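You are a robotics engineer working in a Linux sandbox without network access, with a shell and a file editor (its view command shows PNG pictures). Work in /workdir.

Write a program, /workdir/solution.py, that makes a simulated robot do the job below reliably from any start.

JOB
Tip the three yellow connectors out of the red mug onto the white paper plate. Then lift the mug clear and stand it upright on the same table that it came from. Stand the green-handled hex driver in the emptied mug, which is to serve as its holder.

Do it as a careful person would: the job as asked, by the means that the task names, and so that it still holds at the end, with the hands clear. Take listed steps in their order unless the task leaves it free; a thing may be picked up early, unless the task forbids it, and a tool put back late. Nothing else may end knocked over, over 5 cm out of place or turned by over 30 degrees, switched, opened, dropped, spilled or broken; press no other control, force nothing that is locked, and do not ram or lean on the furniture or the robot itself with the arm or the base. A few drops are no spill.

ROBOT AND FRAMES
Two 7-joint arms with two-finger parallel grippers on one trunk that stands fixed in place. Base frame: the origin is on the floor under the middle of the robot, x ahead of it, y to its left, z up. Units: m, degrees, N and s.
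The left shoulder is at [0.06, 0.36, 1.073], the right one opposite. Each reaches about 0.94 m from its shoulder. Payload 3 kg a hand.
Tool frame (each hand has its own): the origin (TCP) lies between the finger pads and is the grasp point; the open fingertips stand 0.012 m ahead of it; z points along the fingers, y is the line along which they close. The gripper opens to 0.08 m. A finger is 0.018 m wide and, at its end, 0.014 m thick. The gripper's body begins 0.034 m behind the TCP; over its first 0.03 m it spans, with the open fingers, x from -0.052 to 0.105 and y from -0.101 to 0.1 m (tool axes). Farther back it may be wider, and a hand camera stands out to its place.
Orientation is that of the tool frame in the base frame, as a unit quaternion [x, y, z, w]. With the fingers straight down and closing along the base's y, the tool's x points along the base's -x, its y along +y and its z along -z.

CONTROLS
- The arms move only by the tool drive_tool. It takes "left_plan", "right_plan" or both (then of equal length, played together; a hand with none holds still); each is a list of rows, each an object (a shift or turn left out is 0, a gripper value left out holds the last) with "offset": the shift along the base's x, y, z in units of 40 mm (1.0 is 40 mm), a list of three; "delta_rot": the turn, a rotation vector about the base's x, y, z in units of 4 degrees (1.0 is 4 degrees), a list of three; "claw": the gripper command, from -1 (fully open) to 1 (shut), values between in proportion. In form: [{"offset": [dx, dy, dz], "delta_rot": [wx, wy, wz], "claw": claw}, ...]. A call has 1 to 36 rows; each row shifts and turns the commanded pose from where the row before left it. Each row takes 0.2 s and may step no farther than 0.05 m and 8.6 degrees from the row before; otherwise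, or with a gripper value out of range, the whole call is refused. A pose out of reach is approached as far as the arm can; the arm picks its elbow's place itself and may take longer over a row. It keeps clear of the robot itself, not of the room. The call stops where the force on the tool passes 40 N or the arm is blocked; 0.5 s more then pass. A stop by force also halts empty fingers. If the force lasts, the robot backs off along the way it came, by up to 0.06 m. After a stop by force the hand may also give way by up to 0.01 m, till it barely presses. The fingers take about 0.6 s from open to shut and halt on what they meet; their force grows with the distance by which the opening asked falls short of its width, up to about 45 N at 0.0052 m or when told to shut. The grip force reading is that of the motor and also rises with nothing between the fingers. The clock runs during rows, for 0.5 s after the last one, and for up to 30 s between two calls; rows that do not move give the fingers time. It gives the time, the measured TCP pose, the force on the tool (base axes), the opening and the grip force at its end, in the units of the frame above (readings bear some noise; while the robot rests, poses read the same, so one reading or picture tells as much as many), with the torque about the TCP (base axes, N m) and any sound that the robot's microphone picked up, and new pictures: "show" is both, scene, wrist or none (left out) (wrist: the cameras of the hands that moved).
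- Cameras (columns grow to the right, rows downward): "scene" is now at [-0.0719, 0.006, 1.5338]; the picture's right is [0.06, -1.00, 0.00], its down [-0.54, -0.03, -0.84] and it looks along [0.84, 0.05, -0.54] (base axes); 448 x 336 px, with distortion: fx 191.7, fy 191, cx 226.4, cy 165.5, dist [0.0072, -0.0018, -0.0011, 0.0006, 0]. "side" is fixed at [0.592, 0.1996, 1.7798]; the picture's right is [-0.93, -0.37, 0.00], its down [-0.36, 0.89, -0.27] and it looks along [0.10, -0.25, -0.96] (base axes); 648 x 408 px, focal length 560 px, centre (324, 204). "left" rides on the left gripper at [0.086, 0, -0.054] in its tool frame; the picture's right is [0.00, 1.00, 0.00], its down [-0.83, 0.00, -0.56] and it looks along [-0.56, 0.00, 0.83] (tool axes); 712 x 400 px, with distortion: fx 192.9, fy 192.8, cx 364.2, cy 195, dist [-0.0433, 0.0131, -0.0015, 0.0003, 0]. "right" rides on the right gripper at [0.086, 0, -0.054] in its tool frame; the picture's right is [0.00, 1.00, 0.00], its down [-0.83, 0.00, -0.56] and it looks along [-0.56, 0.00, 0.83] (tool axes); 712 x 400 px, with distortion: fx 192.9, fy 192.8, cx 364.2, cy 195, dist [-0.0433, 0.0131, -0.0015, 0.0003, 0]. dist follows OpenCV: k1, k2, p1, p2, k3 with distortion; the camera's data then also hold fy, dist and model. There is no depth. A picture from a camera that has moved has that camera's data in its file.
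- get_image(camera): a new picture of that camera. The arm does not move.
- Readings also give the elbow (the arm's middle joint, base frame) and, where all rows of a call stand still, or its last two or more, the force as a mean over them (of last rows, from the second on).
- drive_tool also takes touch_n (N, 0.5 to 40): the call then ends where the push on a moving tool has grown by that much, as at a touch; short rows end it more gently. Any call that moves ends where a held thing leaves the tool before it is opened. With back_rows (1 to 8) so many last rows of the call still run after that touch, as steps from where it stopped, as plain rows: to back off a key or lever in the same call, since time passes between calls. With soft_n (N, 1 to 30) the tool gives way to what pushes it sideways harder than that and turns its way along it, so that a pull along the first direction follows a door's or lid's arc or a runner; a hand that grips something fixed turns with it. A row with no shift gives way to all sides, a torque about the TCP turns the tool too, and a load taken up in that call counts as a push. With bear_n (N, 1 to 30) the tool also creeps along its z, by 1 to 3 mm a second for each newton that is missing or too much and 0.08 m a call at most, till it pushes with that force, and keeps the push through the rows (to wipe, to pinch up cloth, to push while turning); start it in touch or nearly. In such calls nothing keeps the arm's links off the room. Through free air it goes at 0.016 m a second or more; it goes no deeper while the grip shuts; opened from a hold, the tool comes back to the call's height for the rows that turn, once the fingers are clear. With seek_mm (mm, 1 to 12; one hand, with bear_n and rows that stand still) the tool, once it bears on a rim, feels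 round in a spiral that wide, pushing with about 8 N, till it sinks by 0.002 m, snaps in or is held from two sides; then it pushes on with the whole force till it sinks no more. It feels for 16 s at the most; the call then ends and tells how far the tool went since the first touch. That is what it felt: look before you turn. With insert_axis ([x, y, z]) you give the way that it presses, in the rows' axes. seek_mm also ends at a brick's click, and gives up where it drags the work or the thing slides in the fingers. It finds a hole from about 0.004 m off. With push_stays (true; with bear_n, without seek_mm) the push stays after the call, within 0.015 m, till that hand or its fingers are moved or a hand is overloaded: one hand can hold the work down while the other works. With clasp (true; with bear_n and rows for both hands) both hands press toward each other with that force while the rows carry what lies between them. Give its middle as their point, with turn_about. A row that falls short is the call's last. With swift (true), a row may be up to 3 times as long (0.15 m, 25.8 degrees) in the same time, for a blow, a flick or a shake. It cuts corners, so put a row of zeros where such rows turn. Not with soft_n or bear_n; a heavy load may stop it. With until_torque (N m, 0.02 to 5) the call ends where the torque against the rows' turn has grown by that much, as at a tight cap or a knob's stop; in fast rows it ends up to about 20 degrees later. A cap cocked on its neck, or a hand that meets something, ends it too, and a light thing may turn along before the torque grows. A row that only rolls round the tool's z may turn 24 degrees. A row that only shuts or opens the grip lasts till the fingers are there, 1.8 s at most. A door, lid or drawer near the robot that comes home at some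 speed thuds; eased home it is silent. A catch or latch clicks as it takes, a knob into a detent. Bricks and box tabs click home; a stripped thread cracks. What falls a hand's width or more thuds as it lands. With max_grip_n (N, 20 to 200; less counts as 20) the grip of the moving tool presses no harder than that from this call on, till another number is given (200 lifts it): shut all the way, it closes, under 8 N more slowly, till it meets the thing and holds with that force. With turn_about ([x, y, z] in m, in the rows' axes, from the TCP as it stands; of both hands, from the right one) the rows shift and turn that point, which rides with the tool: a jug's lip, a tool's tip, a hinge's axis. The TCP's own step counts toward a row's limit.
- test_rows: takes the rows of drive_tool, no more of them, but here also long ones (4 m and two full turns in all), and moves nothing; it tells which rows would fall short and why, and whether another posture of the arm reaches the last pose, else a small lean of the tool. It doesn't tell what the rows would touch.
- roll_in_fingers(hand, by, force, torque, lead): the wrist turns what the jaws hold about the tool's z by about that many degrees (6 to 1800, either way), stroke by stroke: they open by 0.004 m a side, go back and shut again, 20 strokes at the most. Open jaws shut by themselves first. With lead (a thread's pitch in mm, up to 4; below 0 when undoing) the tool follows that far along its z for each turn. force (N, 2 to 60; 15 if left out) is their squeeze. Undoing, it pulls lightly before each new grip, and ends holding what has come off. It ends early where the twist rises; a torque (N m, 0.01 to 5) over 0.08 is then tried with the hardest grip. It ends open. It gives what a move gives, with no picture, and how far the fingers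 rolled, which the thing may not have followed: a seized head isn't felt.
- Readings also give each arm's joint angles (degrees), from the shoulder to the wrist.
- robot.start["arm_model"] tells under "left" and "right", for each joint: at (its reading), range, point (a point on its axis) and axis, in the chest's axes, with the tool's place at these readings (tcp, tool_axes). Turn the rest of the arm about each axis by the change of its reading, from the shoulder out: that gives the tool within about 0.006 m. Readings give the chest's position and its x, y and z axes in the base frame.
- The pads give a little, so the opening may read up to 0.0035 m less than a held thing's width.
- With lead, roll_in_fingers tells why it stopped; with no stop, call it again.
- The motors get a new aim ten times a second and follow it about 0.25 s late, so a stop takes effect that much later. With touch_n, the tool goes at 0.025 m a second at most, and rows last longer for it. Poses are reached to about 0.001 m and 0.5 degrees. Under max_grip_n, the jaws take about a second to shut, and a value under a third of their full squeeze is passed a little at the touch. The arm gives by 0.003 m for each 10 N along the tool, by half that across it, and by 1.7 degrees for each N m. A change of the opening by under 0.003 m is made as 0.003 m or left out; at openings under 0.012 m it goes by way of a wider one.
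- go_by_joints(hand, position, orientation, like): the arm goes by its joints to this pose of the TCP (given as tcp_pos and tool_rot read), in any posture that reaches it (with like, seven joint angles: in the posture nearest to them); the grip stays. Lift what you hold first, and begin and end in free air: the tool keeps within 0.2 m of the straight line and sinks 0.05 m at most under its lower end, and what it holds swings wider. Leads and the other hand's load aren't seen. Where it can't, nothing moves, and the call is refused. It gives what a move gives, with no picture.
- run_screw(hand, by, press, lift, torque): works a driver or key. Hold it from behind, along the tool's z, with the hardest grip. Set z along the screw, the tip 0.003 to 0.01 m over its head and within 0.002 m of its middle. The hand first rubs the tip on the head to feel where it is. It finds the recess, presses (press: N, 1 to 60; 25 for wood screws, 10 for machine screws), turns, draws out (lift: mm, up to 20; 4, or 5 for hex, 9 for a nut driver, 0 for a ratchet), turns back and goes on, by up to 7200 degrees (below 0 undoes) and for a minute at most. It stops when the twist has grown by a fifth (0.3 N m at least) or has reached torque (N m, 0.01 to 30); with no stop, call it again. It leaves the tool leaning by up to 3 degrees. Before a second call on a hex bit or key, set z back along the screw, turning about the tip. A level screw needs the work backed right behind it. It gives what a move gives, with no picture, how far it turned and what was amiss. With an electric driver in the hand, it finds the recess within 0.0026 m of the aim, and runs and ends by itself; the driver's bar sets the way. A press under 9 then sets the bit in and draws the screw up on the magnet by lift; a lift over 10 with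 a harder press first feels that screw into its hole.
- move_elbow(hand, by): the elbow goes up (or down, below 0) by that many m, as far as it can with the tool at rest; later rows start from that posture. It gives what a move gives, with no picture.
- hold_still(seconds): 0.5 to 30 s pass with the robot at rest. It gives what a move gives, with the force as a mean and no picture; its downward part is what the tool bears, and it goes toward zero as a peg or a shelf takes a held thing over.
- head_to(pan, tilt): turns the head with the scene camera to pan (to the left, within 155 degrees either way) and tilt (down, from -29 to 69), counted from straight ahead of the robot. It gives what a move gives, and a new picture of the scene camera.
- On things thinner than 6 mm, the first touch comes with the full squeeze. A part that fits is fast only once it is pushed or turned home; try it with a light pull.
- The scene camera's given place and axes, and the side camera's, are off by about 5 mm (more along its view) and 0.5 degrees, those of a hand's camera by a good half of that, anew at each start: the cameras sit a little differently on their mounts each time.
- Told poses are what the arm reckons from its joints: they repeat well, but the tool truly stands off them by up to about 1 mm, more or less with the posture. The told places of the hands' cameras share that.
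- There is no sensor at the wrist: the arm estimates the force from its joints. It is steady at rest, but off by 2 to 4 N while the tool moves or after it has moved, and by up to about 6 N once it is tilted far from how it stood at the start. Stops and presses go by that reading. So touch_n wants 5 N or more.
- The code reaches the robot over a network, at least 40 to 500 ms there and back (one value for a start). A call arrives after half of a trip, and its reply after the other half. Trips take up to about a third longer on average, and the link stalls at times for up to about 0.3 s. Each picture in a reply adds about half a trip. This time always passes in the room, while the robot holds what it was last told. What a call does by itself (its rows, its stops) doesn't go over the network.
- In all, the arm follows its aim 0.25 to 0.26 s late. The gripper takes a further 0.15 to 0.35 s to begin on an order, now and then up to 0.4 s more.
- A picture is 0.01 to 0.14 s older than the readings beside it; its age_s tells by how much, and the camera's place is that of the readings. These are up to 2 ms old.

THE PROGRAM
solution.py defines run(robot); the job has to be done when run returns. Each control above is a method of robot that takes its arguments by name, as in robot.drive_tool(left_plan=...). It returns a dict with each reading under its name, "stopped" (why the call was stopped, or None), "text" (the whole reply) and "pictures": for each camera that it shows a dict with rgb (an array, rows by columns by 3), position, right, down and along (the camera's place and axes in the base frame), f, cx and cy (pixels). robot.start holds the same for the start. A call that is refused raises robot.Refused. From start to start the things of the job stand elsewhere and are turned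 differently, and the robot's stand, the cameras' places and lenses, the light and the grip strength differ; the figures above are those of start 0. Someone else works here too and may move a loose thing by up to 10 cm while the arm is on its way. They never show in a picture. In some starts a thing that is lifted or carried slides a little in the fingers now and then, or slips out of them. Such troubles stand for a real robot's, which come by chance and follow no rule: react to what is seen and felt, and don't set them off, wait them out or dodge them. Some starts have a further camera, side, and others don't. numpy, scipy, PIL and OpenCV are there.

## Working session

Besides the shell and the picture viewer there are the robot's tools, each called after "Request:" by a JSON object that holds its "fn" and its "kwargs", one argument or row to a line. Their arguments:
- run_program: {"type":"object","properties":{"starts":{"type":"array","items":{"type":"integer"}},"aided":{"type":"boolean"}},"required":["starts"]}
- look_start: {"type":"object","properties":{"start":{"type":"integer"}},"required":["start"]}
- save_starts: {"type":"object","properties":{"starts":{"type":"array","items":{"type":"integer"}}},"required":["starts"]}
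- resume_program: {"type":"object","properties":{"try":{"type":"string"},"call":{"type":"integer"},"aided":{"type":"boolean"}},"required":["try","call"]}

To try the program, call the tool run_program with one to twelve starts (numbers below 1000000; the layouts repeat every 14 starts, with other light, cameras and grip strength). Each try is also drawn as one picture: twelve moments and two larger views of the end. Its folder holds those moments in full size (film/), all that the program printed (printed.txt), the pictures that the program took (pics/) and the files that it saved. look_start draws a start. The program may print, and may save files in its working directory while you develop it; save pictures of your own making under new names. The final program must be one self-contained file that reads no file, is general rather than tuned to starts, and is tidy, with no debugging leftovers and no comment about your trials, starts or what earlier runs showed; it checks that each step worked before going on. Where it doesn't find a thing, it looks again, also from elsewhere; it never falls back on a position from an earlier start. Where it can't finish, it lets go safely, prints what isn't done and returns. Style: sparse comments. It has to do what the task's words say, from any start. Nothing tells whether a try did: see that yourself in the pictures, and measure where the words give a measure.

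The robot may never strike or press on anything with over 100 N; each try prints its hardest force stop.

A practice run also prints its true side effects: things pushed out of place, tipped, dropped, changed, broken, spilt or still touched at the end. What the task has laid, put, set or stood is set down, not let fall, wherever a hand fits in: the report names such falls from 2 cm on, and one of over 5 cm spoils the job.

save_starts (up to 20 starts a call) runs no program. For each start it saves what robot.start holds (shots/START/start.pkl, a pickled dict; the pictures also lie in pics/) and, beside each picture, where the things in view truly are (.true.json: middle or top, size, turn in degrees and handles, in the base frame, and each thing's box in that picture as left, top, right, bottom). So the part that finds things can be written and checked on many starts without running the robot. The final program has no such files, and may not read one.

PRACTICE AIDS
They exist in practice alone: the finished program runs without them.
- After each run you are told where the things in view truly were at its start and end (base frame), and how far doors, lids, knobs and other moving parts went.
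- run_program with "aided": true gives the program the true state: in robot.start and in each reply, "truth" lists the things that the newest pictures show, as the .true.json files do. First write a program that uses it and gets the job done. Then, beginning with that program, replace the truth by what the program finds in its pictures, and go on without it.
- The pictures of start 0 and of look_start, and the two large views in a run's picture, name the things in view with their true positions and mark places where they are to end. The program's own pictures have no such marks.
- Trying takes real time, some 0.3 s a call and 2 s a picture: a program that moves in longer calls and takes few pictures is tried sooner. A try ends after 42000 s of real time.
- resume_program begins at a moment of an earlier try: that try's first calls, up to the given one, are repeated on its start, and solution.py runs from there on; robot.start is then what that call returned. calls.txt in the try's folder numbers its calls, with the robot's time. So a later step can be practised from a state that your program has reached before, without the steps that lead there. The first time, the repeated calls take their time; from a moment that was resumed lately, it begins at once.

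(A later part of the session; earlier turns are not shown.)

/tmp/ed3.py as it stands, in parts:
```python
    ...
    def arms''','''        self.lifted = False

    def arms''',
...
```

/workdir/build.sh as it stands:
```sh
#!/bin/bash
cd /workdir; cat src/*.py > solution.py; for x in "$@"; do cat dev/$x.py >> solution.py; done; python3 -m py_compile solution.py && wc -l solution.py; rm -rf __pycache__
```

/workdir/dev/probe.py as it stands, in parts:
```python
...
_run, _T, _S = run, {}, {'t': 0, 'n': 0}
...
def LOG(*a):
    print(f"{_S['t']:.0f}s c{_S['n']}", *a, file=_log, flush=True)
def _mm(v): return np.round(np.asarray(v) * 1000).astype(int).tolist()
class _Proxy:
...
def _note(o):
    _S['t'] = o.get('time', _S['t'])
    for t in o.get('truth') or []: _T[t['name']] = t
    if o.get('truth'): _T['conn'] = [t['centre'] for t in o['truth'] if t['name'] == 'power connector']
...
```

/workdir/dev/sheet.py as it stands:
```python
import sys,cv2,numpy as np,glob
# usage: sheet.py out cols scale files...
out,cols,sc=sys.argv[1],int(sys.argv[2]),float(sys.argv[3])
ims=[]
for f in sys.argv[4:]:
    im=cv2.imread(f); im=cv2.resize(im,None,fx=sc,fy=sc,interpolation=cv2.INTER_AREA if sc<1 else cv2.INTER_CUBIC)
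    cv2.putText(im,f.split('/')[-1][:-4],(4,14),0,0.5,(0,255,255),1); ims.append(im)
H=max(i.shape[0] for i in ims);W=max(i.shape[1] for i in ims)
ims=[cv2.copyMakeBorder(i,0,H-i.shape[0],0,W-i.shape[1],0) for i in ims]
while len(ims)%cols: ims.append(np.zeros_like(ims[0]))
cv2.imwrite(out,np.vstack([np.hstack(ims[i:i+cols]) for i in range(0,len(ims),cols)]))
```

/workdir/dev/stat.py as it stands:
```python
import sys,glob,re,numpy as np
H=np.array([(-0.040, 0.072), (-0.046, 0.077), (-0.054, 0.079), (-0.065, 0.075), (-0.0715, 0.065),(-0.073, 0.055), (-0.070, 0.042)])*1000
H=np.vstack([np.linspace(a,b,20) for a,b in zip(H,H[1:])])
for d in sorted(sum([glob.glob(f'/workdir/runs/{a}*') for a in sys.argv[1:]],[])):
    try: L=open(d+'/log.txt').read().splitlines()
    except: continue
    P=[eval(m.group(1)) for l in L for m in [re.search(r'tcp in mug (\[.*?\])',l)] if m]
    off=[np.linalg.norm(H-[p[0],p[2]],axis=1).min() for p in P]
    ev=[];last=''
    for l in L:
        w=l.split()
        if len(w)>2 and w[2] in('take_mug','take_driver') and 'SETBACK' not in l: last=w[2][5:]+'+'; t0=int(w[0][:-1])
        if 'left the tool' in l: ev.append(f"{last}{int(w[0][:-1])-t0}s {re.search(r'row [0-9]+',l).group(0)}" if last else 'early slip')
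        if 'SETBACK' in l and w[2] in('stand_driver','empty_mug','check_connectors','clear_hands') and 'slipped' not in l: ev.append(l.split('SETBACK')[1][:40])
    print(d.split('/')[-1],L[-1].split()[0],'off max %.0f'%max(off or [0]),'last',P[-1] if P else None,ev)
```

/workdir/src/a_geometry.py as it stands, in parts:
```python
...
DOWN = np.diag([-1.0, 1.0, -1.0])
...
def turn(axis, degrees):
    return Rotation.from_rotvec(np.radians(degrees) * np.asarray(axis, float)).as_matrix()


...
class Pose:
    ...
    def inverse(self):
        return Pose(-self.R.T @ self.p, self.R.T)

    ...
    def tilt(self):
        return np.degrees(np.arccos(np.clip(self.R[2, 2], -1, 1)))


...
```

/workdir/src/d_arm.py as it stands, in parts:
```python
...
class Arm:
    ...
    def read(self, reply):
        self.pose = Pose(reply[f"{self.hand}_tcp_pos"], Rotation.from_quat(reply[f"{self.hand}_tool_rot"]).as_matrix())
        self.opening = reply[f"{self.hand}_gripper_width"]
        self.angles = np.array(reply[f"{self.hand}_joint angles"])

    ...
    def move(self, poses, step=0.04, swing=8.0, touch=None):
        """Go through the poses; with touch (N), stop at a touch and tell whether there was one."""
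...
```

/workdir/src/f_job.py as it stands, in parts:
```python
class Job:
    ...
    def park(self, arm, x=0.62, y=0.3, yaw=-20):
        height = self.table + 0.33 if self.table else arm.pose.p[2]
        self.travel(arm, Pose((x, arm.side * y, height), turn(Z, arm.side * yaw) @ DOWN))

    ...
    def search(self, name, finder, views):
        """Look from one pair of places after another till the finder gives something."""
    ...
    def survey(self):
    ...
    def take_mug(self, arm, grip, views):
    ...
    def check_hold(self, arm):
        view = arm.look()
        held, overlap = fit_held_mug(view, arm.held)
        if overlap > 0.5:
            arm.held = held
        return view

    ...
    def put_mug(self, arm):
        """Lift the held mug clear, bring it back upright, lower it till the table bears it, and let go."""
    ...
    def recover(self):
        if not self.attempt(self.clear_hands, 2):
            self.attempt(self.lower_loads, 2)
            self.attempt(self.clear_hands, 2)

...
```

```bash
cd /workdir && head -60 runs/021_start145/log.txt | cut -c1-170; python3 dev/stat.py 021; ls runs/021_start145/pics/*.png | xargs -n1 basename | tr '\n' ' '
```

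```text
0s c2 search_mug ov 0.80 [660, -33, 737] yaw -1 tilt 0 
0s c2 spot_mug [660, -33, 737] yaw -1 tilt 0 
0s c2 find_plate [668, -231, 737] score 0.71 
0s c2 spot_driver [590, 376, 746] yaw -5 tilt -0 
5s c4 plan_pour ('right', 'p [-65, 0, 71] z [ 0.82  0.   -0.57] x [0.57 0.   0.82]', (array([0., 0., 0.]), -90, 0.5)) 
14s c7 refit_mug ov 0.85 [661, -31, 738] yaw 0 tilt 0 
18s c10 refit_mug ov 0.82 [661, -31, 737] yaw 0 tilt 0 
20s c12 refit_mug ov 0.79 [661, -31, 737] yaw 0 tilt 0 
22s c14 refit_mug ov 0.76 [659, -31, 741] yaw 0 tilt 0 
25s c16 take_mug table 0.7376 w 0.014 
25s c17 fit_held_mug ov 0.68 tcp in mug [-61, -5, 90] [654, -32, 744] yaw -4 tilt 2 
25s c17 find_plate [672, -229, 738] score 0.80 
29s c19 fit_held_mug ov 0.74 tcp in mug [-64, -1, 90] [644, -69, 753] yaw -29 tilt 16 
29s c19 find_plate [672, -231, 738] score 0.75 
34s c21 fit_held_mug ov 0.75 tcp in mug [-67, -2, 90] [654, -92, 793] yaw -69 tilt 53 
37s c23 fit_held_mug ov 0.38 tcp in mug [-63, 0, 133] [672, -89, 765] yaw -92 tilt 68 
40s c25 fit_held_mug ov 0.40 tcp in mug [-63, -4, 134] [671, -91, 774] yaw -84 tilt 74 
43s c27 fit_held_mug ov 0.40 tcp in mug [-63, -4, 133] [668, -93, 792] yaw -88 tilt 84 
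47s c29 fit_held_mug ov 0.36 tcp in mug [-59, -7, 142] [667, -93, 801] yaw -144 tilt 89 
47s c29 yellow_in_mug True 
50s c31 fit_held_mug ov 0.29 tcp in mug [-65, -12, 129] [681, -103, 836] yaw 116 tilt 110 
50s c31 yellow_in_mug True 
52s c33 fit_held_mug ov 0.35 tcp in mug [-61, 1, 136] [674, -95, 797] yaw -124 tilt 87 
55s c35 fit_held_mug ov 0.20 tcp in mug [-60, -11, 128] [686, -117, 836] yaw 105 tilt 112 
55s c35 yellow_in_mug True 
55s c35 pour SETBACK a connector stays in the mug
55s c35 empty_mug SETBACK a connector stays in the mug
57s c37 fit_held_mug ov 0.13 tcp in mug [-55, -12, 136] [690, -113, 855] yaw 106 tilt 111 
60s c38   STOP stopped in row 13 (right hand): the held thing left the tool; the commanded pose is now the measured
60s c38 put_mug SETBACK it slipped out of the fingers
60s c38 clear_hands SETBACK it slipped out of the fingers
65s c40 clear_hands done 
65s c42 refit_mug ov 0.53 [749, -75, 741] yaw -5 tilt 0 
65s c42 search_mug ov 0.49 [747, -67, 738] yaw 3 tilt 0 
65s c42 search_fallen_mug ov 0.80 [712, -111, 777] yaw -35 tilt 90 (2.1)
65s c42 spot_mug [712, -111, 777] yaw -35 tilt 90 (2.8)
65s c42 find_plate [666, -239, 738] score 0.69 
65s c42 spot_driver [590, 376, 746] yaw -5 tilt -0 
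65s c42 free_spot [0, 0, 0] 
65s c42 plan_move SETBACK no arm can get at the mug
65s c42 empty_mug SETBACK no arm can get at the mug
65s c42 clear_hands done 
65s c44 refit_mug ov 0.80 [712, -111, 777] yaw -35 tilt 90 
65s c44 search_mug ov 0.49 [748, -69, 738] yaw -2 tilt 0 
65s c44 search_fallen_mug ov 0.80 [712, -111, 777] yaw -36 tilt 90 (2.0)
65s c44 spot_mug [712, -111, 777] yaw -36 tilt 90 (2.5)
65s c44 find_plate [666, -239, 738] score 0.69 
65s c44 spot_driver [590, 376, 746] yaw -5 tilt -0 
65s c44 free_spot [0, 0, 0] 
65s c44 plan_move SETBACK no arm can get at the mug
65s c44 empty_mug SETBACK no arm can get at the mug
65s c44 clear_hands done 
65s c46 refit_mug ov 0.80 [712, -111, 777] yaw -36 tilt 90 
65s c46 search_mug ov 0.49 [748, -64, 738] yaw 4 tilt 0 
65s c46 search_fallen_mug ov 0.80 [712, -111, 777] yaw -35 tilt 90 (2.0)
65s c46 spot_mug [712, -111, 777] yaw -35 tilt 90 (2.6)
65s c46 find_plate [666, -239, 738] score 0.65 
65s c46 spot_driver [591, 376, 746] yaw -5 tilt -0 
65s c46 free_spot [0, 0, 0] 
65s c46 plan_move SETBACK no arm can get at the mug
021_start132 221s off max 3 last [-66, -1, 75] [' the driver is not where it was', 'driver+1s row 5']
021_start135 206s off max 3 last [-66, -2, 75] ['mug+4s row 10', ' the driver is not where it was']
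021_start136 156s off max 3 last [-66, 1, 73] []
021_start137 188s off max 78 last [-67, -3, 75] ['mug+3s row 10']
021_start138 169s off max 3 last [-66, 2, 72] ['driver+1s row 4']
021_start139 142s off max 4 last [-64, -1, 70] []
021_start140 134s off max 5 last [-66, -1, 71] []
021_start141 149s off max 2 last [-66, 2, 73] []
021_start142 140s off max 4 last [-70, 1, 74] []
021_start143 149s off max 2 last [-66, 1, 74] []
021_start144 197s off max 3 last [-68, 4, 74] ['driver+3s row 10']
021_start145 65s off max 63 last [-55, -12, 136] [' a connector stays in the mug', 'mug+35s row 13', ' no arm can get at the mug', ' no arm can get at the mug', ' no arm can get at the mug', ' no arm can get at the mug', ' no arm can get at the mug', ' no arm can get at the mug', ' no arm can get at the mug']
000_left.png 000_right.png 000_scene.png 000_side.png 001_left.png 002_right.png 009_right.png 012_right.png 015_right.png 017_right.png 021_right.png 023_right.png 026_right.png 028_right.png 031_right.png 033_right.png 036_right.png 038_right.png 041_right.png 043_right.png 045_right.png 050_left.png 051_right.png 053_left.png 054_right.png 055_left.png 057_right.png 058_left.png 059_right.png 060_left.png 062_right.png 063_left.png 064_right.png 065_left.png 067_right.png 
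```

View /workdir/runs/021_start145/film.png

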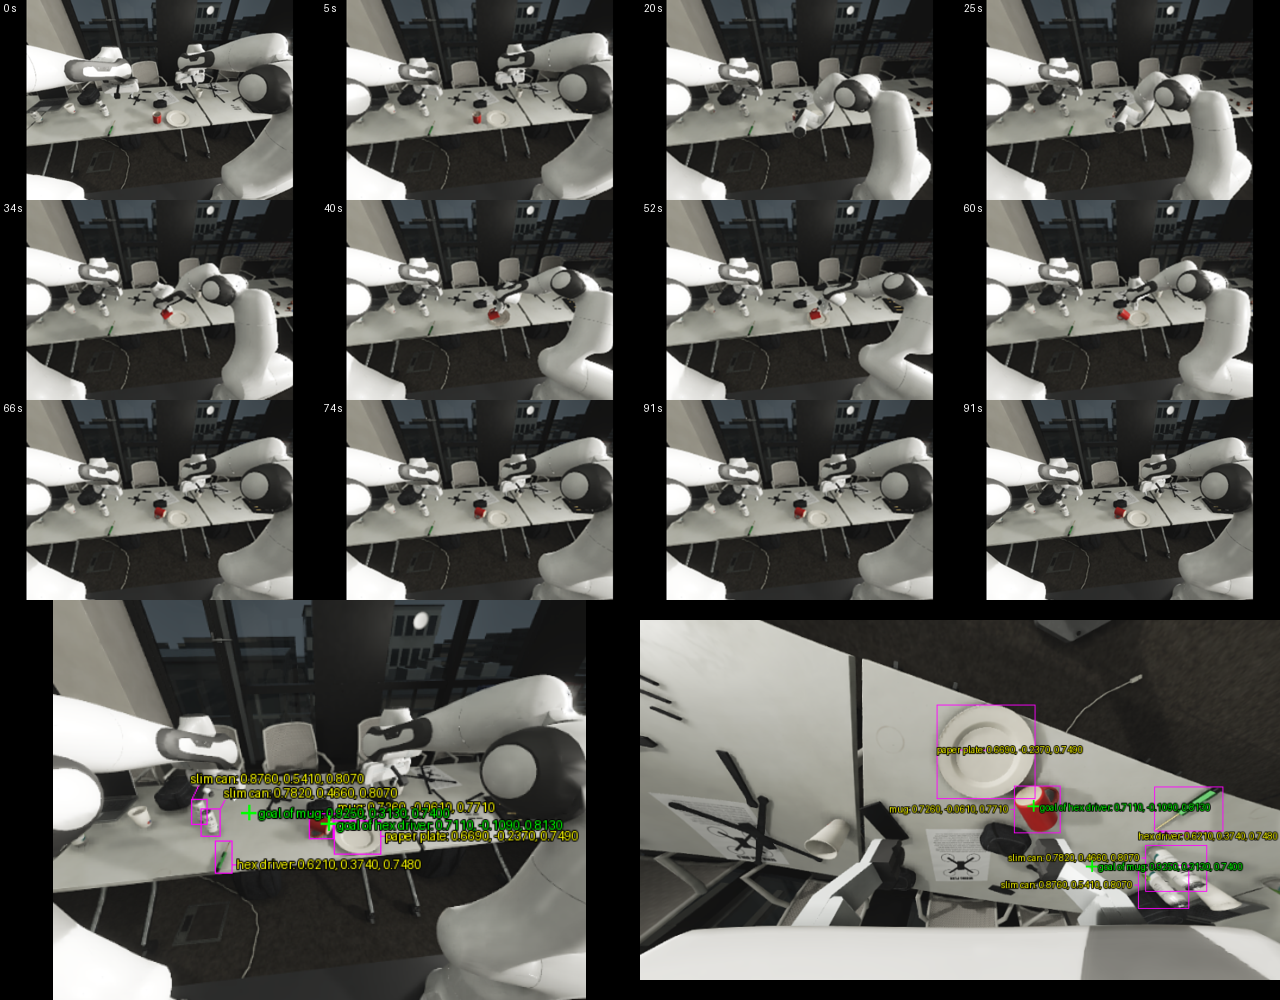

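```bash
cd /workdir && P=runs/021_start145/pics; python3 dev/sheet.py view/v.png 3 0.7 $P/017_right.png $P/021_right.png $P/023_right.png $P/026_right.png $P/028_right.png $P/033_right.png $P/036_right.png $P/043_right.png $P/045_right.png; grep -E "fit_held|SETBACK|STOP|take_mug" runs/021_start137/log.txt | head -30 | cut -c1-150
```

```text
21s c16 take_mug table 0.7374 w 0.014 
21s c17 fit_held_mug ov 0.88 tcp in mug [-65, -3, 71] [638, 21, 750] yaw -2 tilt 15 
24s c18   STOP stopped in row 10 (right hand): the held thing left the tool; the commanded pose is now the measured
24s c18 pour SETBACK it slipped out of the fingers
24s c18 empty_mug SETBACK it slipped out of the fingers
47s c36 take_mug table 0.7374 w 0.0059 
47s c37 fit_held_mug ov 0.94 tcp in mug [37, 0, 85] [670, -20, 766] yaw 9 tilt 1 
49s c39 fit_held_mug ov 0.94 tcp in mug [37, 0, 85] [659, -2, 772] yaw 0 tilt 0 
52s c41   STOP stopped in row 8 (right hand): the force on the tool changed by as much as was asked; the commanded 
77s c60 take_mug table 0.7374 w 0.014 
77s c61 fit_held_mug ov 0.87 tcp in mug [-65, -2, 73] [639, -2, 750] yaw 0 tilt 15 
80s c63 fit_held_mug ov 0.87 tcp in mug [-66, -2, 75] [683, -94, 757] yaw -32 tilt 7 
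84s c65 fit_held_mug ov 0.85 tcp in mug [-67, -1, 75] [709, -164, 793] yaw -67 tilt 49 
87s c67 fit_held_mug ov 0.91 tcp in mug [-67, 0, 74] [726, -165, 814] yaw 81 tilt 95 
89s c69 fit_held_mug ov 0.90 tcp in mug [-67, 0, 74] [728, -171, 825] yaw 89 tilt 102 
92s c71 fit_held_mug ov 0.89 tcp in mug [-67, -1, 73] [729, -183, 837] yaw 91 tilt 110 
95s c73 fit_held_mug ov 0.86 tcp in mug [-67, -2, 72] [728, -195, 845] yaw 92 tilt 118 
96s c75 fit_held_mug ov 0.85 tcp in mug [-66, -2, 73] [727, -197, 854] yaw 92 tilt 114 
99s c77 fit_held_mug ov 0.86 tcp in mug [-66, -1, 74] [721, -178, 811] yaw -78 tilt 64 
102s c79 fit_held_mug ov 0.85 tcp in mug [-66, -2, 74] [700, -148, 795] yaw -57 tilt 24 
105s c81 fit_held_mug ov 0.88 tcp in mug [-66, -2, 74] [695, -126, 774] yaw -42 tilt 7 
108s c83 fit_held_mug ov 0.87 tcp in mug [-67, -3, 75] [654, 19, 767] yaw -1 tilt 5 
111s c85   STOP stopped in row 5 (right hand): the force on the tool changed by as much as was asked; the commanded 
159s c119   STOP stopped in row 8 (left hand): the force on the tool changed by as much as was asked; the commanded p
177s c129   STOP stopped in row 9 (left hand): the force on the tool changed by as much as was asked; the commanded p
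```

View /workdir/view/v.png

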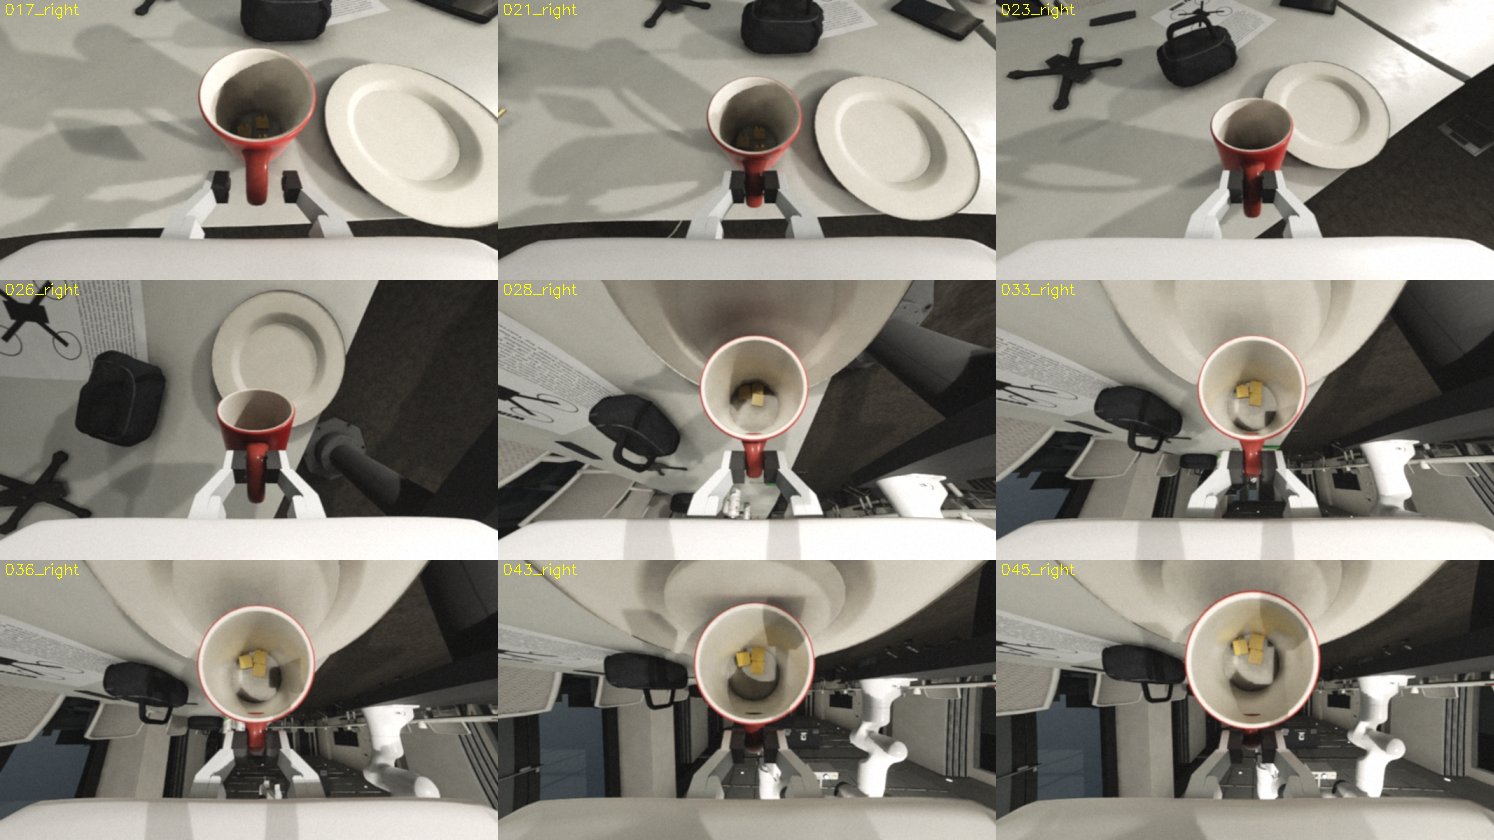

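```bash
cd /workdir && cat > dev/stat2.py <<'E'
import sys,glob,re
for d in sorted(sum([glob.glob(f'/workdir/runs/{a}*') for a in sys.argv[1:]],[])):
    try: L=open(d+'/log.txt').read().splitlines()
    except: continue
    o='';n=0
    for l in L:
        if 'take_mug table' in l: o+=' ||'+(l.split('force')[1] if 'force' in l else ''); n=0
        m=re.search(r'ov (\S+) tcp in mug \[(.*?), (.*?), (.*?)\] \[.*?, .*?, (.*?)\] yaw \S+ tilt (\d+)',l)
        if m:
            n+=1
            if n in (1,2,3,4): o+=f' ({m[2]},{m[4]}) z{int(m[5])-738} t{m[6]};'
        if 'left the tool' in l: o+=' SLIP'
    print(d.split('_')[0][-3:],d.split('start')[-1],o)
E
python3 dev/stat2.py 011 012 013 015 021 | cut -c1-230
```

```text
011 100  || (-64,70) z33 t3; (-64,70) z29 t1; (-65,70) z53 t47; (-63,68) z77 t95;
011 101  || (-65,71) z32 t2; (-65,71) z30 t0; (-66,71) z56 t50; (-66,69) z78 t95;
011 102  || (-65,70) z30 t1; (-65,71) z30 t0; (-66,71) z53 t46; (-65,69) z78 t95;
011 103  || (-63,71) z15 t14; (-63,71) z26 t2; (-64,72) z51 t47; (-63,70) z76 t95;
011 104  || (-65,71) z32 t1; (-65,72) z30 t0; (-69,72) z53 t50; (-67,71) z80 t95;
011 105  || (-64,71) z32 t2; (-64,72) z30 t1; (-65,73) z54 t51; (-65,71) z79 t96;
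011 106  || (-64,71) z32 t2; (-64,70) z30 t1; (-66,70) z53 t46; (-64,67) z79 t96;
011 107  || (-64,71) z31 t2; (-65,71) z30 t0; (-65,72) z53 t47; (-65,69) z75 t94;
012 108  || (-66,72) z29 t1; (-66,72) z29 t2; (-67,73) z54 t47; (-67,72) z77 t95; || (-65,73) z47 t3; (-65,72) z34 t1;
012 109  || (-67,75) z30 t1; (-66,74) z28 t3; (-67,74) z55 t49; (-66,73) z79 t95;
012 110  || (-66,74) z32 t2; (-66,74) z33 t1; (-66,73) z58 t47; (-67,75) z76 t92;
012 111  || (-66,73) z26 t4; (-67,74) z15 t14; (-68,75) z53 t49; (-67,72) z78 t95;
012 112  || (-65,73) z31 t2; (-66,72) z31 t0; (-67,72) z54 t46; (-66,71) z78 t95; || (-65,72) z47 t2; (-65,72) z36 t0; || (-65,73) z48 t2; (-66,74) z35 t1; || (-66,72) z48 t3; (-66,73) z35 t0; || (-65,73) z47 t2; (-65,73) z35 t0; 
012 113  || (-65,73) z50 t3; (-65,73) z38 t1; || (-66,71) z32 t2; (-66,70) z30 t1; (-67,71) z52 t46; (-67,69) z77 t95;
012 114  || (-65,75) z31 t2; SLIP || (-66,75) z31 t2; (-66,74) z30 t2; (-67,75) z55 t46; (-65,73) z80 t96;
012 115  || (-65,73) z33 t3; (-66,73) z29 t2; (-67,74) z51 t45; (-66,71) z78 t96;
012 116  || (-66,73) z32 t1; (-65,74) z28 t0; (-67,74) z52 t50; (-67,73) z76 t95;
012 117  || (-66,72) z25 t6; (-67,73) z25 t4; (-67,73) z55 t48; (-67,72) z77 t94;
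012 118  || (-65,74) z32 t2; (-65,73) z31 t1; (-67,73) z54 t49; (-65,71) z78 t95;
012 119  || (-65,73) z31 t1; (-65,73) z29 t2; (-66,73) z54 t47; (-66,71) z77 t94;
013 108  || (-67,72) z30 t2; (-66,72) z28 t3; (-68,73) z53 t48; (-67,71) z78 t94;
013 109  || (-66,74) z19 t10; (-65,73) z28 t3; (-68,75) z51 t47; (-66,73) z77 t95;
013 112  || (-65,73) z31 t2; (-64,71) z22 t8; (-67,71) z53 t46; (-66,71) z76 t95;
013 113  || (-66,71) z32 t1; (-66,71) z31 t1; (-67,71) z54 t47; (-67,70) z77 t94;
013 120  || (-65,72) z31 t2; (-64,72) z28 t0; (-66,72) z51 t46; (-65,69) z77 t96;
013 121  || (-66,73) z18 t12; (-67,74) z28 t2; (-68,74) z56 t47; (-66,73) z78 t95;
013 122  || (-64,70) z30 t1; (-64,70) z28 t1; (-66,70) z52 t46; (-65,69) z75 t95;
013 123  || (-65,74) z32 t3; (-65,74) z29 t1; (-66,74) z52 t46; (-65,72) z79 t96; SLIP
015 124  || (-66,72) z25 t2; (-66,73) z24 t3; (-68,72) z53 t54; (-67,72) z76 t94; SLIP
015 125  || (-65,72) z30 t2; (-65,72) z25 t5; (-66,72) z53 t46; (-66,70) z77 t95;
015 126  || (-67,74) z12 t15; (-67,73) z23 t6; (-68,74) z53 t48; (-68,74) z80 t96;
015 127  || (-65,70) z30 t3; (-65,70) z30 t1; (-66,70) z53 t46; (-65,69) z77 t96;
015 128  || (-66,72) z27 t3; (-66,71) z28 t1; (-67,71) z53 t46; (-65,71) z77 t95;
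015 129  || (-65,73) z22 t6; (-65,74) z30 t2; (-66,74) z55 t48; (-66,73) z79 t94;
015 130  || (-65,73) z28 t2; (-65,74) z27 t1; (-66,75) z52 t46; (-66,73) z77 t96;
015 131  || (-65,74) z30 t2; (-66,74) z29 t0; (-67,74) z55 t46; (-66,73) z79 t95;
015 132  || (-66,72) z27 t1; (-66,72) z28 t1; SLIP
015 133  || (-66,72) z30 t1; (-66,72) z30 t1; (-67,73) z55 t46; (-66,70) z79 t95;
015 134  || (-66,73) z29 t1; (-65,73) z30 t0; (-67,74) z53 t46; (-66,71) z78 t95;
015 135  SLIP
021 132  || (-66,74) z27 t1; (-65,73) z29 t2; (-67,74) z55 t51; (-66,72) z77 t95; SLIP
021 135  || (-65,70) z28 t2; SLIP || (-66,74) z22 t3; (-66,75) z15 t12; (-67,75) z52 t47; (-67,74) z74 t95;
021 136  || (-66,72) z30 t2; (-66,72) z32 t0; (-66,72) z54 t46; (-65,70) z78 t95;
021 137  || (-65,71) z12 t15; SLIP || (37,85) z28 t1; (37,85) z34 t0; || (-65,73) z12 t15; (-66,75) z19 t7; (-67,75) z55 t49; (-67,74) z76 t95;
021 138  || (-66,73) z27 t1; (-66,73) z27 t2; (-66,72) z54 t48; (-66,71) z76 t95; SLIP
021 139  || (-65,70) z15 t9; (-64,70) z24 t3; (-66,71) z52 t47; (-65,69) z76 t95;
021 140  || (-65,70) z22 t3; (-65,70) z27 t0; (-66,70) z51 t46; (-66,67) z73 t94;
021 141  || (-65,73) z25 t2; (-65,73) z27 t2; (-67,73) z51 t54; (-66,73) z75 t94;
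021 142  || (-66,72) z30 t2; (-66,71) z30 t1; (-67,71) z53 t46; (-67,70) z76 t94;
021 143  || (-65,74) z22 t6; (-66,74) z22 t7; (-67,75) z53 t47; (-67,74) z77 t95;
021 144  || (-66,73) z15 t12; (-66,73) z26 t3; (-68,72) z54 t48; (-68,73) z76 t94; SLIP
021 145  || (-61,90) z6 t2; (-64,90) z15 t16; (-67,90) z55 t53; (-63,133) z27 t68; SLIP
```

```bash
cd /workdir && cat > dev/grips.py <<'E'

def run(robot):
    _note(robot.start); robot = _Proxy(robot)
    job = Job(robot); arm = job.arms[1]
    views = job.survey(); job.park(job.arms[0])
    for x, z, slope in CANDS:
        grip = Pose((x, 0, z), turn(Y, slope - 90) @ DOWN @ turn(Z, 180))
        try:
            job.take_mug(arm, grip, views)
            arm.move([arm.pose + 0.025 * Z], step=0.008)
            o = f'GRIP {x} {z} {slope}:'
            for i in range(2):
                r = robot.hold_still(seconds=1.5); job.check_hold(arm)
                o += f" force {r['right_grip_force']} w {arm.opening} tilt {_T['mug']['tilt']} fit {(arm.pose @ arm.held).tilt():.0f} tcp {_mm(arm.held.inverse().p)}"
            LOG(o)
            job.put_mug(arm)
        except Setback as e:
            LOG('GRIP', x, z, slope, 'failed', e); job.recover(); views = job.survey()
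CANDS = [(-0.065, 0.071, 35), (-0.057, 0.078, 45), (-0.060, 0.074, 35), (-0.074, 0.060, 45), (-0.058, 0.076, 35), (-0.066, 0.073, 20), (-0.065, 0.071, 35), (-0.057, 0.078, 45), (-0.062, 0.068, 35), (-0.069, 0.066, 55)]
E
./build.sh probe grips
```

```text
1304 solution.py
```

Request:
{"fn": "run_program", "kwargs": {
  "starts": [137,126,145,103],
  "aided": true
}}

```text
start 137: the program ran to its end; ended at 228 s after 176 calls; force stops 13, the hardest at 112 N; side effects: tea mug tipped; picture: runs/022_start137/film.png
truly, at the start (base frame, m): mug middle [0.642, 0.02, 0.787], turned 180.0 degrees; paper plate middle [0.727, -0.301, 0.749], turned -72.0 degrees; power connector middle [0.646, 0.012, 0.751], turned 0.0 degrees; power connector middle [0.674, 0.012, 0.751], turned 0.0 degrees; power connector middle [0.66, 0.035, 0.751], turned 0.0 degrees; second window-side table top top [0.925, 0.363, 0.74], turned -88.0 degrees; hex driver middle [0.831, 0.28, 0.748], turned -100.0 degrees
truly, at the end (base frame, m): mug middle [0.707, 0.044, 0.796], turned 108.0 degrees; paper plate middle [0.727, -0.301, 0.749], turned -72.0 degrees; power connector middle [0.69, 0.037, 0.752], turned 176.0 degrees; power connector middle [0.677, 0.024, 0.754], turned -78.0 degrees; power connector middle [0.675, 0.045, 0.755], turned 101.0 degrees; second window-side table top top [0.925, 0.363, 0.74], turned -88.0 degrees; hex driver middle [0.831, 0.28, 0.748], turned -100.0 degrees; slim can middle [0.782, 0.516, 0.807], turned 55.0 degrees
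Setback: the right arm fell short: stopped in row 3 (right hand): the force on the tool passed its limit at 44 N (the readings are from after the stop); the commanded pose is now the measured one
Setback: the right arm fell short: stopped in row 4 (right hand): the force on the tool passed its limit at 47 N (the readings are from after the stop); the commanded pose is now the measured one
Setback: the right arm fell short: stopped in row 4 (right hand): the force on the tool passed its limit at 56 N (the readings are from after the stop); the commanded pose is now the measured one
Setback: the right arm fell short: stopped in row 4 (right hand): the force on the tool passed its limit at 48 N (the readings are from after the stop); the commanded pose is now the measured one
Setback: the right arm fell short: stopped in row 4 (right hand): the force on the tool passed its limit at 46 N (the readings are from after the stop); the commanded pose is now the measured one
Setback: the right arm fell short: stopped in row 5 (right hand): the force on the tool passed its limit at 57 N (the readings are from after the stop); the commanded pose is now the measured one
Setback: the right arm fell short: stopped in row 4 (right hand): the force on the tool passed its limit at 51 N (the readings are from after the stop); the commanded pose is now the measured one
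Setback: the right arm fell short: stopped in row 4 (right hand): the force on the tool passed its limit at 48 N (the readings are from after the stop); the commanded pose is now the measured one
Setback: the right arm fell short: stopped in row 4 (right hand): the force on the tool passed its limit at 64 N (the readings are from after the stop); the commanded pose is now the measured one
Setback: the right arm fell short: 
Setback: the right arm fell short: 
Setback: the right arm fell short: 
Setback: the right arm fell short:

start 126: the program crashed; ended at 152 s after 122 calls; force stops 6, the hardest at 56 N; side effects: none; picture: runs/022_start126/film.png
truly, at the start (base frame, m): mug middle [0.692, 0.07, 0.787], turned 180.0 degrees; paper plate middle [0.712, -0.14, 0.749], turned -76.0 degrees; power connector middle [0.696, 0.062, 0.751], turned 0.0 degrees; power connector middle [0.724, 0.062, 0.751], turned 0.0 degrees; power connector middle [0.71, 0.085, 0.751], turned 0.0 degrees; second window-side table top top [0.975, 0.413, 0.74], turned -88.0 degrees; hex driver middle [0.811, 0.21, 0.748], turned -59.0 degrees
truly, at the end (base frame, m): mug middle [0.663, 0.078, 0.787], turned 180.0 degrees; paper plate middle [0.712, -0.14, 0.749], turned -76.0 degrees; power connector middle [0.685, 0.073, 0.751], turned -18.0 degrees; power connector middle [0.703, 0.071, 0.751], turned -2.0 degrees; power connector middle [0.699, 0.087, 0.751], turned 0.0 degrees; second window-side table top top [0.975, 0.413, 0.74], turned -88.0 degrees; hex driver middle [0.811, 0.21, 0.748], turned -59.0 degrees; slim can middle [0.832, 0.566, 0.807], turned 55.0 degrees; tool pouch middle [0.937, 0.023, 0.791], turned 90.0 degrees
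  try: r = f(*a, **k)
             ~^^^^^^^^^
  File "solution.py", line 848, in take_mug
    self.travel(arm, (self.mug @ grip).backed(STANDOFF))
    ~~~~~~~~~~~^^^^^^^^^^^^^^^^^^^^^^^^^^^^^^^^^^^^^^^^^
  File "solution.py", line 718, in travel
    arm.move(arm.route(goal, level))
    ~~~~~~~~^^^^^^^^^^^^^^^^^^^^^^^^
  File "solution.py", line 594, in move
    raise Setback(f"the {self.hand} arm fell short: {stop}")
<run_path>.Setback: the right arm fell short: 

During handling of the above exception, another exception occurred:

Traceback (most recent call last):
  File "solution.py", line 727, in park_both
    self.park(inner, *place)
    ~~~~~~~~~^^^^^^^^^^^^^^^
  File "solution.py", line 722, in park
    self.travel(arm, Pose((x, arm.side * y, height), turn(Z, arm.side * yaw) @ DOWN))
    ~~~~~~~~~~~^^^^^^^^^^^^^^^^^^^^^^^^^^^^^^^^^^^^^^^^^^^^^^^^^^^^^^^^^^^^^^^^^^^^^^
  File "solution.py", line 718, in travel
    arm.move(arm.route(goal, level))
    ~~~~~~~~^^^^^^^^^^^^^^^^^^^^^^^^
  File "solution.py", line 594, in move
    raise Setback(f"the {self.hand} arm fell short: {stop}")
<run_path>.Setback: the right arm fell short: 

During handling of the above exception, another exception occurred:

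Traceback (most recent call last):
  File "solution.py", line 1303, in run
    LOG('GRIP', x, z, slope, 'failed', e); job.recover(); views = job.survey()
                                                                  ~~~~~~~~~~^^
  File "solution.py", line 791, in survey
    self.mug = self.search("mug", self.spot_mug, views)
               ~~~~~~~~~~~^^^^^^^^^^^^^^^^^^^^^^^^^^^^^
  File "solution.py", line 754, in search
    self.park_both(*place)
    ~~~~~~~~~~~~~~^^^^^^^^
  File "solution.py", line 729, in park_both
    self.park(outer, *place)
    ~~~~~~~~~^^^^^^^^^^^^^^^
  File "solution.py", line 722, in park
    self.travel(arm, Pose((x, arm.side * y, height), turn(Z, arm.side * yaw) @ DOWN))
    ~~~~~~~~~~~^^^^^^^^^^^^^^^^^^^^^^^^^^^^^^^^^^^^^^^^^^^^^^^^^^^^^^^^^^^^^^^^^^^^^^
  File "solution.py", line 718, in travel
    arm.move(arm.route(goal, level))
    ~~~~~~~~^^^^^^^^^^^^^^^^^^^^^^^^
  File "solution.py", line 594, in move
    raise Setback(f"the {self.hand} arm fell short: {stop}")
<run_path>.Setback: the left arm fell short:

start 145: the program ran to its end; ended at 311 s after 231 calls; force stops 0; side effects: none; picture: runs/022_start145/film.png
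truly, at the start (base frame, m): mug middle [0.642, -0.03, 0.787], turned 180.0 degrees; paper plate middle [0.669, -0.229, 0.749], turned 95.0 degrees; power connector middle [0.646, -0.038, 0.751], turned 0.0 degrees; power connector middle [0.674, -0.038, 0.751], turned 0.0 degrees; power connector middle [0.66, -0.015, 0.751], turned 0.0 degrees; second window-side table top top [0.925, 0.313, 0.74], turned -88.0 degrees; hex driver middle [0.621, 0.374, 0.748], turned -4.0 degrees
truly, at the end (base frame, m): mug middle [0.641, -0.032, 0.787], turned -180.0 degrees; paper plate middle [0.669, -0.229, 0.749], turned 95.0 degrees; power connector middle [0.647, -0.043, 0.751], turned 0.0 degrees; power connector middle [0.672, -0.041, 0.751], turned -1.0 degrees; power connector middle [0.664, -0.018, 0.751], turned 1.0 degrees; second window-side table top top [0.925, 0.313, 0.74], turned -88.0 degrees; hex driver middle [0.621, 0.374, 0.748], turned -4.0 degrees; slim can middle [0.782, 0.466, 0.807], turned 55.0 degrees; tool pouch middle [0.887, -0.077, 0.791], turned 90.0 degrees; slim can middle [0.876, 0.541, 0.807], turned 13.0 degrees

start 103: the program ran to its end; ended at 302 s after 270 calls; force stops 2, the hardest at 48 N; side effects: none; picture: runs/022_start103/film.png
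truly, at the start (base frame, m): mug middle [0.642, -0.03, 0.787], turned 180.0 degrees; paper plate middle [0.669, -0.229, 0.749], turned 95.0 degrees; power connector middle [0.646, -0.038, 0.751], turned 0.0 degrees; power connector middle [0.674, -0.038, 0.751], turned 0.0 degrees; power connector middle [0.66, -0.015, 0.751], turned 0.0 degrees; second window-side table top top [0.925, 0.313, 0.74], turned -88.0 degrees; hex driver middle [0.621, 0.374, 0.748], turned -4.0 degrees; slim can middle [0.782, 0.466, 0.807], turned 55.0 degrees
truly, at the end (base frame, m): mug middle [0.643, -0.033, 0.787], turned 179.0 degrees; paper plate middle [0.669, -0.229, 0.749], turned 95.0 degrees; power connector middle [0.668, -0.039, 0.751], turned -10.0 degrees; power connector middle [0.685, -0.038, 0.751], turned -10.0 degrees; power connector middle [0.679, -0.021, 0.751], turned 6.0 degrees; second window-side table top top [0.925, 0.313, 0.74], turned -88.0 degrees; hex driver middle [0.621, 0.374, 0.748], turned -4.0 degrees; slim can middle [0.782, 0.466, 0.807], turned 55.0 degrees; tool pouch middle [0.887, -0.077, 0.791], turned 90.0 degrees; slim can middle [0.876, 0.541, 0.807], turned 13.0 degrees
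Setback: the right arm fell short: stopped in row 3 (right hand): the force on the tool passed its limit at 48 N (the readings are from after the stop); the commanded pose is now the measured one
Setback: the right arm fell short: stopped in row 3 (right hand): the force on the tool passed its limit at 42 N (the readings are from after the stop); the commanded pose is now the measured one
```

```bash
cd /workdir && for d in runs/022_*; do echo $d; grep GRIP $d/log.txt; done
```

```text
runs/022_start103
26s c20 GRIP -0.065 0.071 35: force 21.7 w 0.0139 tilt 22 fit 19 tcp [-66, -1, 72] force 20.8 w 0.0139 tilt 22 fit 20 tcp [-67, -2, 73]
55s c47 GRIP -0.057 0.078 45: force 20.9 w 0.0139 tilt 21 fit 18 tcp [-62, 1, 76] force 20.5 w 0.0139 tilt 21 fit 19 tcp [-61, 1, 76]
81s c71 GRIP -0.06 0.074 35: force 20.9 w 0.0139 tilt 8 fit 6 tcp [-60, -1, 74] force 20.8 w 0.0139 tilt 8 fit 6 tcp [-59, 0, 74]
107s c95 GRIP -0.074 0.06 45: force 21.0 w 0.0139 tilt 24 fit 8 tcp [-75, 1, 53] force 21.1 w 0.0139 tilt 26 fit 21 tcp [-75, 2, 57]
115s c102 GRIP -0.074 0.06 45 failed the right arm fell short: 
156s c132 GRIP -0.058 0.076 35: force 20.7 w 0.014 tilt 2 fit 1 tcp [-60, 1, 77] force 20.8 w 0.014 tilt 2 fit 1 tcp [-60, 1, 77]
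181s c156 GRIP -0.066 0.073 20: force 21.4 w 0.0139 tilt 12 fit 8 tcp [-65, 1, 73] force 20.9 w 0.0139 tilt 12 fit 8 tcp [-65, 1, 73]
207s c180 GRIP -0.065 0.071 35: force 21.0 w 0.0139 tilt 17 fit 15 tcp [-67, 2, 73] force 21.3 w 0.0139 tilt 17 fit 15 tcp [-67, 2, 74]
233s c204 GRIP -0.057 0.078 45: force 20.8 w 0.014 tilt 24 fit 21 tcp [-62, 1, 76] force 20.7 w 0.014 tilt 24 fit 22 tcp [-62, 1, 76]
267s c239 GRIP -0.062 0.068 35: force 20.7 w 0.0139 tilt 17 fit 14 tcp [-62, -1, 71] force 20.7 w 0.0139 tilt 17 fit 15 tcp [-62, -1, 72]
294s c263 GRIP -0.069 0.066 55: force 21.2 w 0.0139 tilt 18 fit 0 tcp [-70, 0, 66] force 21.3 w 0.0139 tilt 18 fit 0 tcp [-70, 0, 66]
runs/022_start126
28s c20 GRIP -0.065 0.071 35: force 21.3 w 0.0138 tilt 19 fit 16 tcp [-66, 2, 72] force 20.8 w 0.0138 tilt 19 fit 17 tcp [-67, 1, 73]
50s c39 GRIP -0.057 0.078 45 failed the fingers missed the mug
82s c62 GRIP -0.06 0.074 35: force 21.0 w 0.0138 tilt 1 fit 2 tcp [-61, -2, 78] force 20.7 w 0.0138 tilt 1 fit 2 tcp [-61, -2, 78]
110s c86 GRIP -0.074 0.06 45: force 20.3 w 0.0138 tilt 24 fit 13 tcp [-73, 3, 55] force 21.5 w 0.0138 tilt 26 fit 25 tcp [-75, 2, 61]
124s c99 GRIP -0.074 0.06 45 failed the right arm fell short: stopped in row 3 (right hand): the force on the tool passed its limit at 54 N (the readings are from after the stop); the commanded pose is now the measured one
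144s c114 GRIP -0.058 0.076 35 failed the right arm fell short: 
runs/022_start137
27s c20 GRIP -0.065 0.071 35: force 21.9 w 0.0137 tilt 17 fit 14 tcp [-64, -2, 72] force 21.8 w 0.0137 tilt 17 fit 15 tcp [-64, -2, 72]
55s c44 GRIP -0.057 0.078 45: force 21.9 w 0.014 tilt 16 fit 13 tcp [-61, 0, 76] force 21.3 w 0.014 tilt 16 fit 13 tcp [-61, 1, 76]
81s c68 GRIP -0.06 0.074 35: force 21.9 w 0.014 tilt 5 fit 2 tcp [-61, -2, 75] force 21.9 w 0.014 tilt 5 fit 3 tcp [-61, -2, 74]
107s c92 GRIP -0.074 0.06 45: force 22.0 w 0.014 tilt 23 fit 14 tcp [-75, 0, 56] force 22.3 w 0.014 tilt 26 fit 25 tcp [-77, -2, 60]
119s c103 GRIP -0.074 0.06 45 failed the right arm fell short: stopped in row 5 (right hand): the force on the tool passed its limit at 49 N (the readings are from after the stop); the commanded pose is now the measured one
135s c118 GRIP -0.058 0.076 35 failed the right arm fell short: stopped in row 2 (right hand): the force on the tool passed its limit at 40 N (the readings are from after the stop); the commanded pose is now the measured one
152s c130 GRIP -0.066 0.073 20 failed the right arm fell short: 
168s c136 GRIP -0.065 0.071 35 failed the right arm fell short: 
183s c148 GRIP -0.057 0.078 45 failed the right arm fell short: stopped in row 13 (right hand): the force on the tool passed its limit at 52 N (the readings are from after the stop) (hand on the other arm); the commanded pose is now the measured one
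202s c162 GRIP -0.062 0.068 35 failed the mug is not where it was
219s c170 GRIP -0.069 0.066 55 failed the right arm fell short: stopped in row 22 (right hand): the force on the tool passed its limit at 112 N (the readings are from after the stop); the commanded pose is now the measured one
runs/022_start145
30s c20 GRIP -0.065 0.071 35: force 35.6 w 0.0136 tilt 1 fit 3 tcp [-64, -1, 71] force 35.8 w 0.0136 tilt 1 fit 3 tcp [-64, -2, 71]
54s c39 GRIP -0.057 0.078 45 failed the fingers missed the mug
89s c62 GRIP -0.06 0.074 35: force 35.4 w 0.014 tilt 1 fit 3 tcp [-61, 1, 77] force 35.7 w 0.014 tilt 1 fit 3 tcp [-61, 0, 76]
120s c86 GRIP -0.074 0.06 45: force 35.6 w 0.0136 tilt 0 fit 2 tcp [-75, 1, 62] force 36.1 w 0.0136 tilt 0 fit 2 tcp [-75, 0, 62]
151s c110 GRIP -0.058 0.076 35: force 36.2 w 0.014 tilt 1 fit 2 tcp [-59, -2, 75] force 36.2 w 0.014 tilt 1 fit 2 tcp [-59, -1, 75]
181s c134 GRIP -0.066 0.073 20: force 36.2 w 0.0136 tilt 0 fit 3 tcp [-65, 2, 74] force 35.8 w 0.0136 tilt 0 fit 3 tcp [-66, 1, 75]
212s c158 GRIP -0.065 0.071 35: force 35.7 w 0.0136 tilt 3 fit 1 tcp [-65, -2, 73] force 36.1 w 0.0136 tilt 3 fit 1 tcp [-65, -2, 73]
235s c177 GRIP -0.057 0.078 45 failed the fingers missed the mug
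270s c200 GRIP -0.062 0.068 35: force 36.1 w 0.0136 tilt 0 fit 2 tcp [-62, 1, 68] force 36.0 w 0.0136 tilt 0 fit 3 tcp [-63, 1, 69]
301s c224 GRIP -0.069 0.066 55: force 35.6 w 0.014 tilt 3 fit 1 tcp [-70, 1, 70] force 35.6 w 0.014 tilt 3 fit 2 tcp [-70, -1, 70]
```

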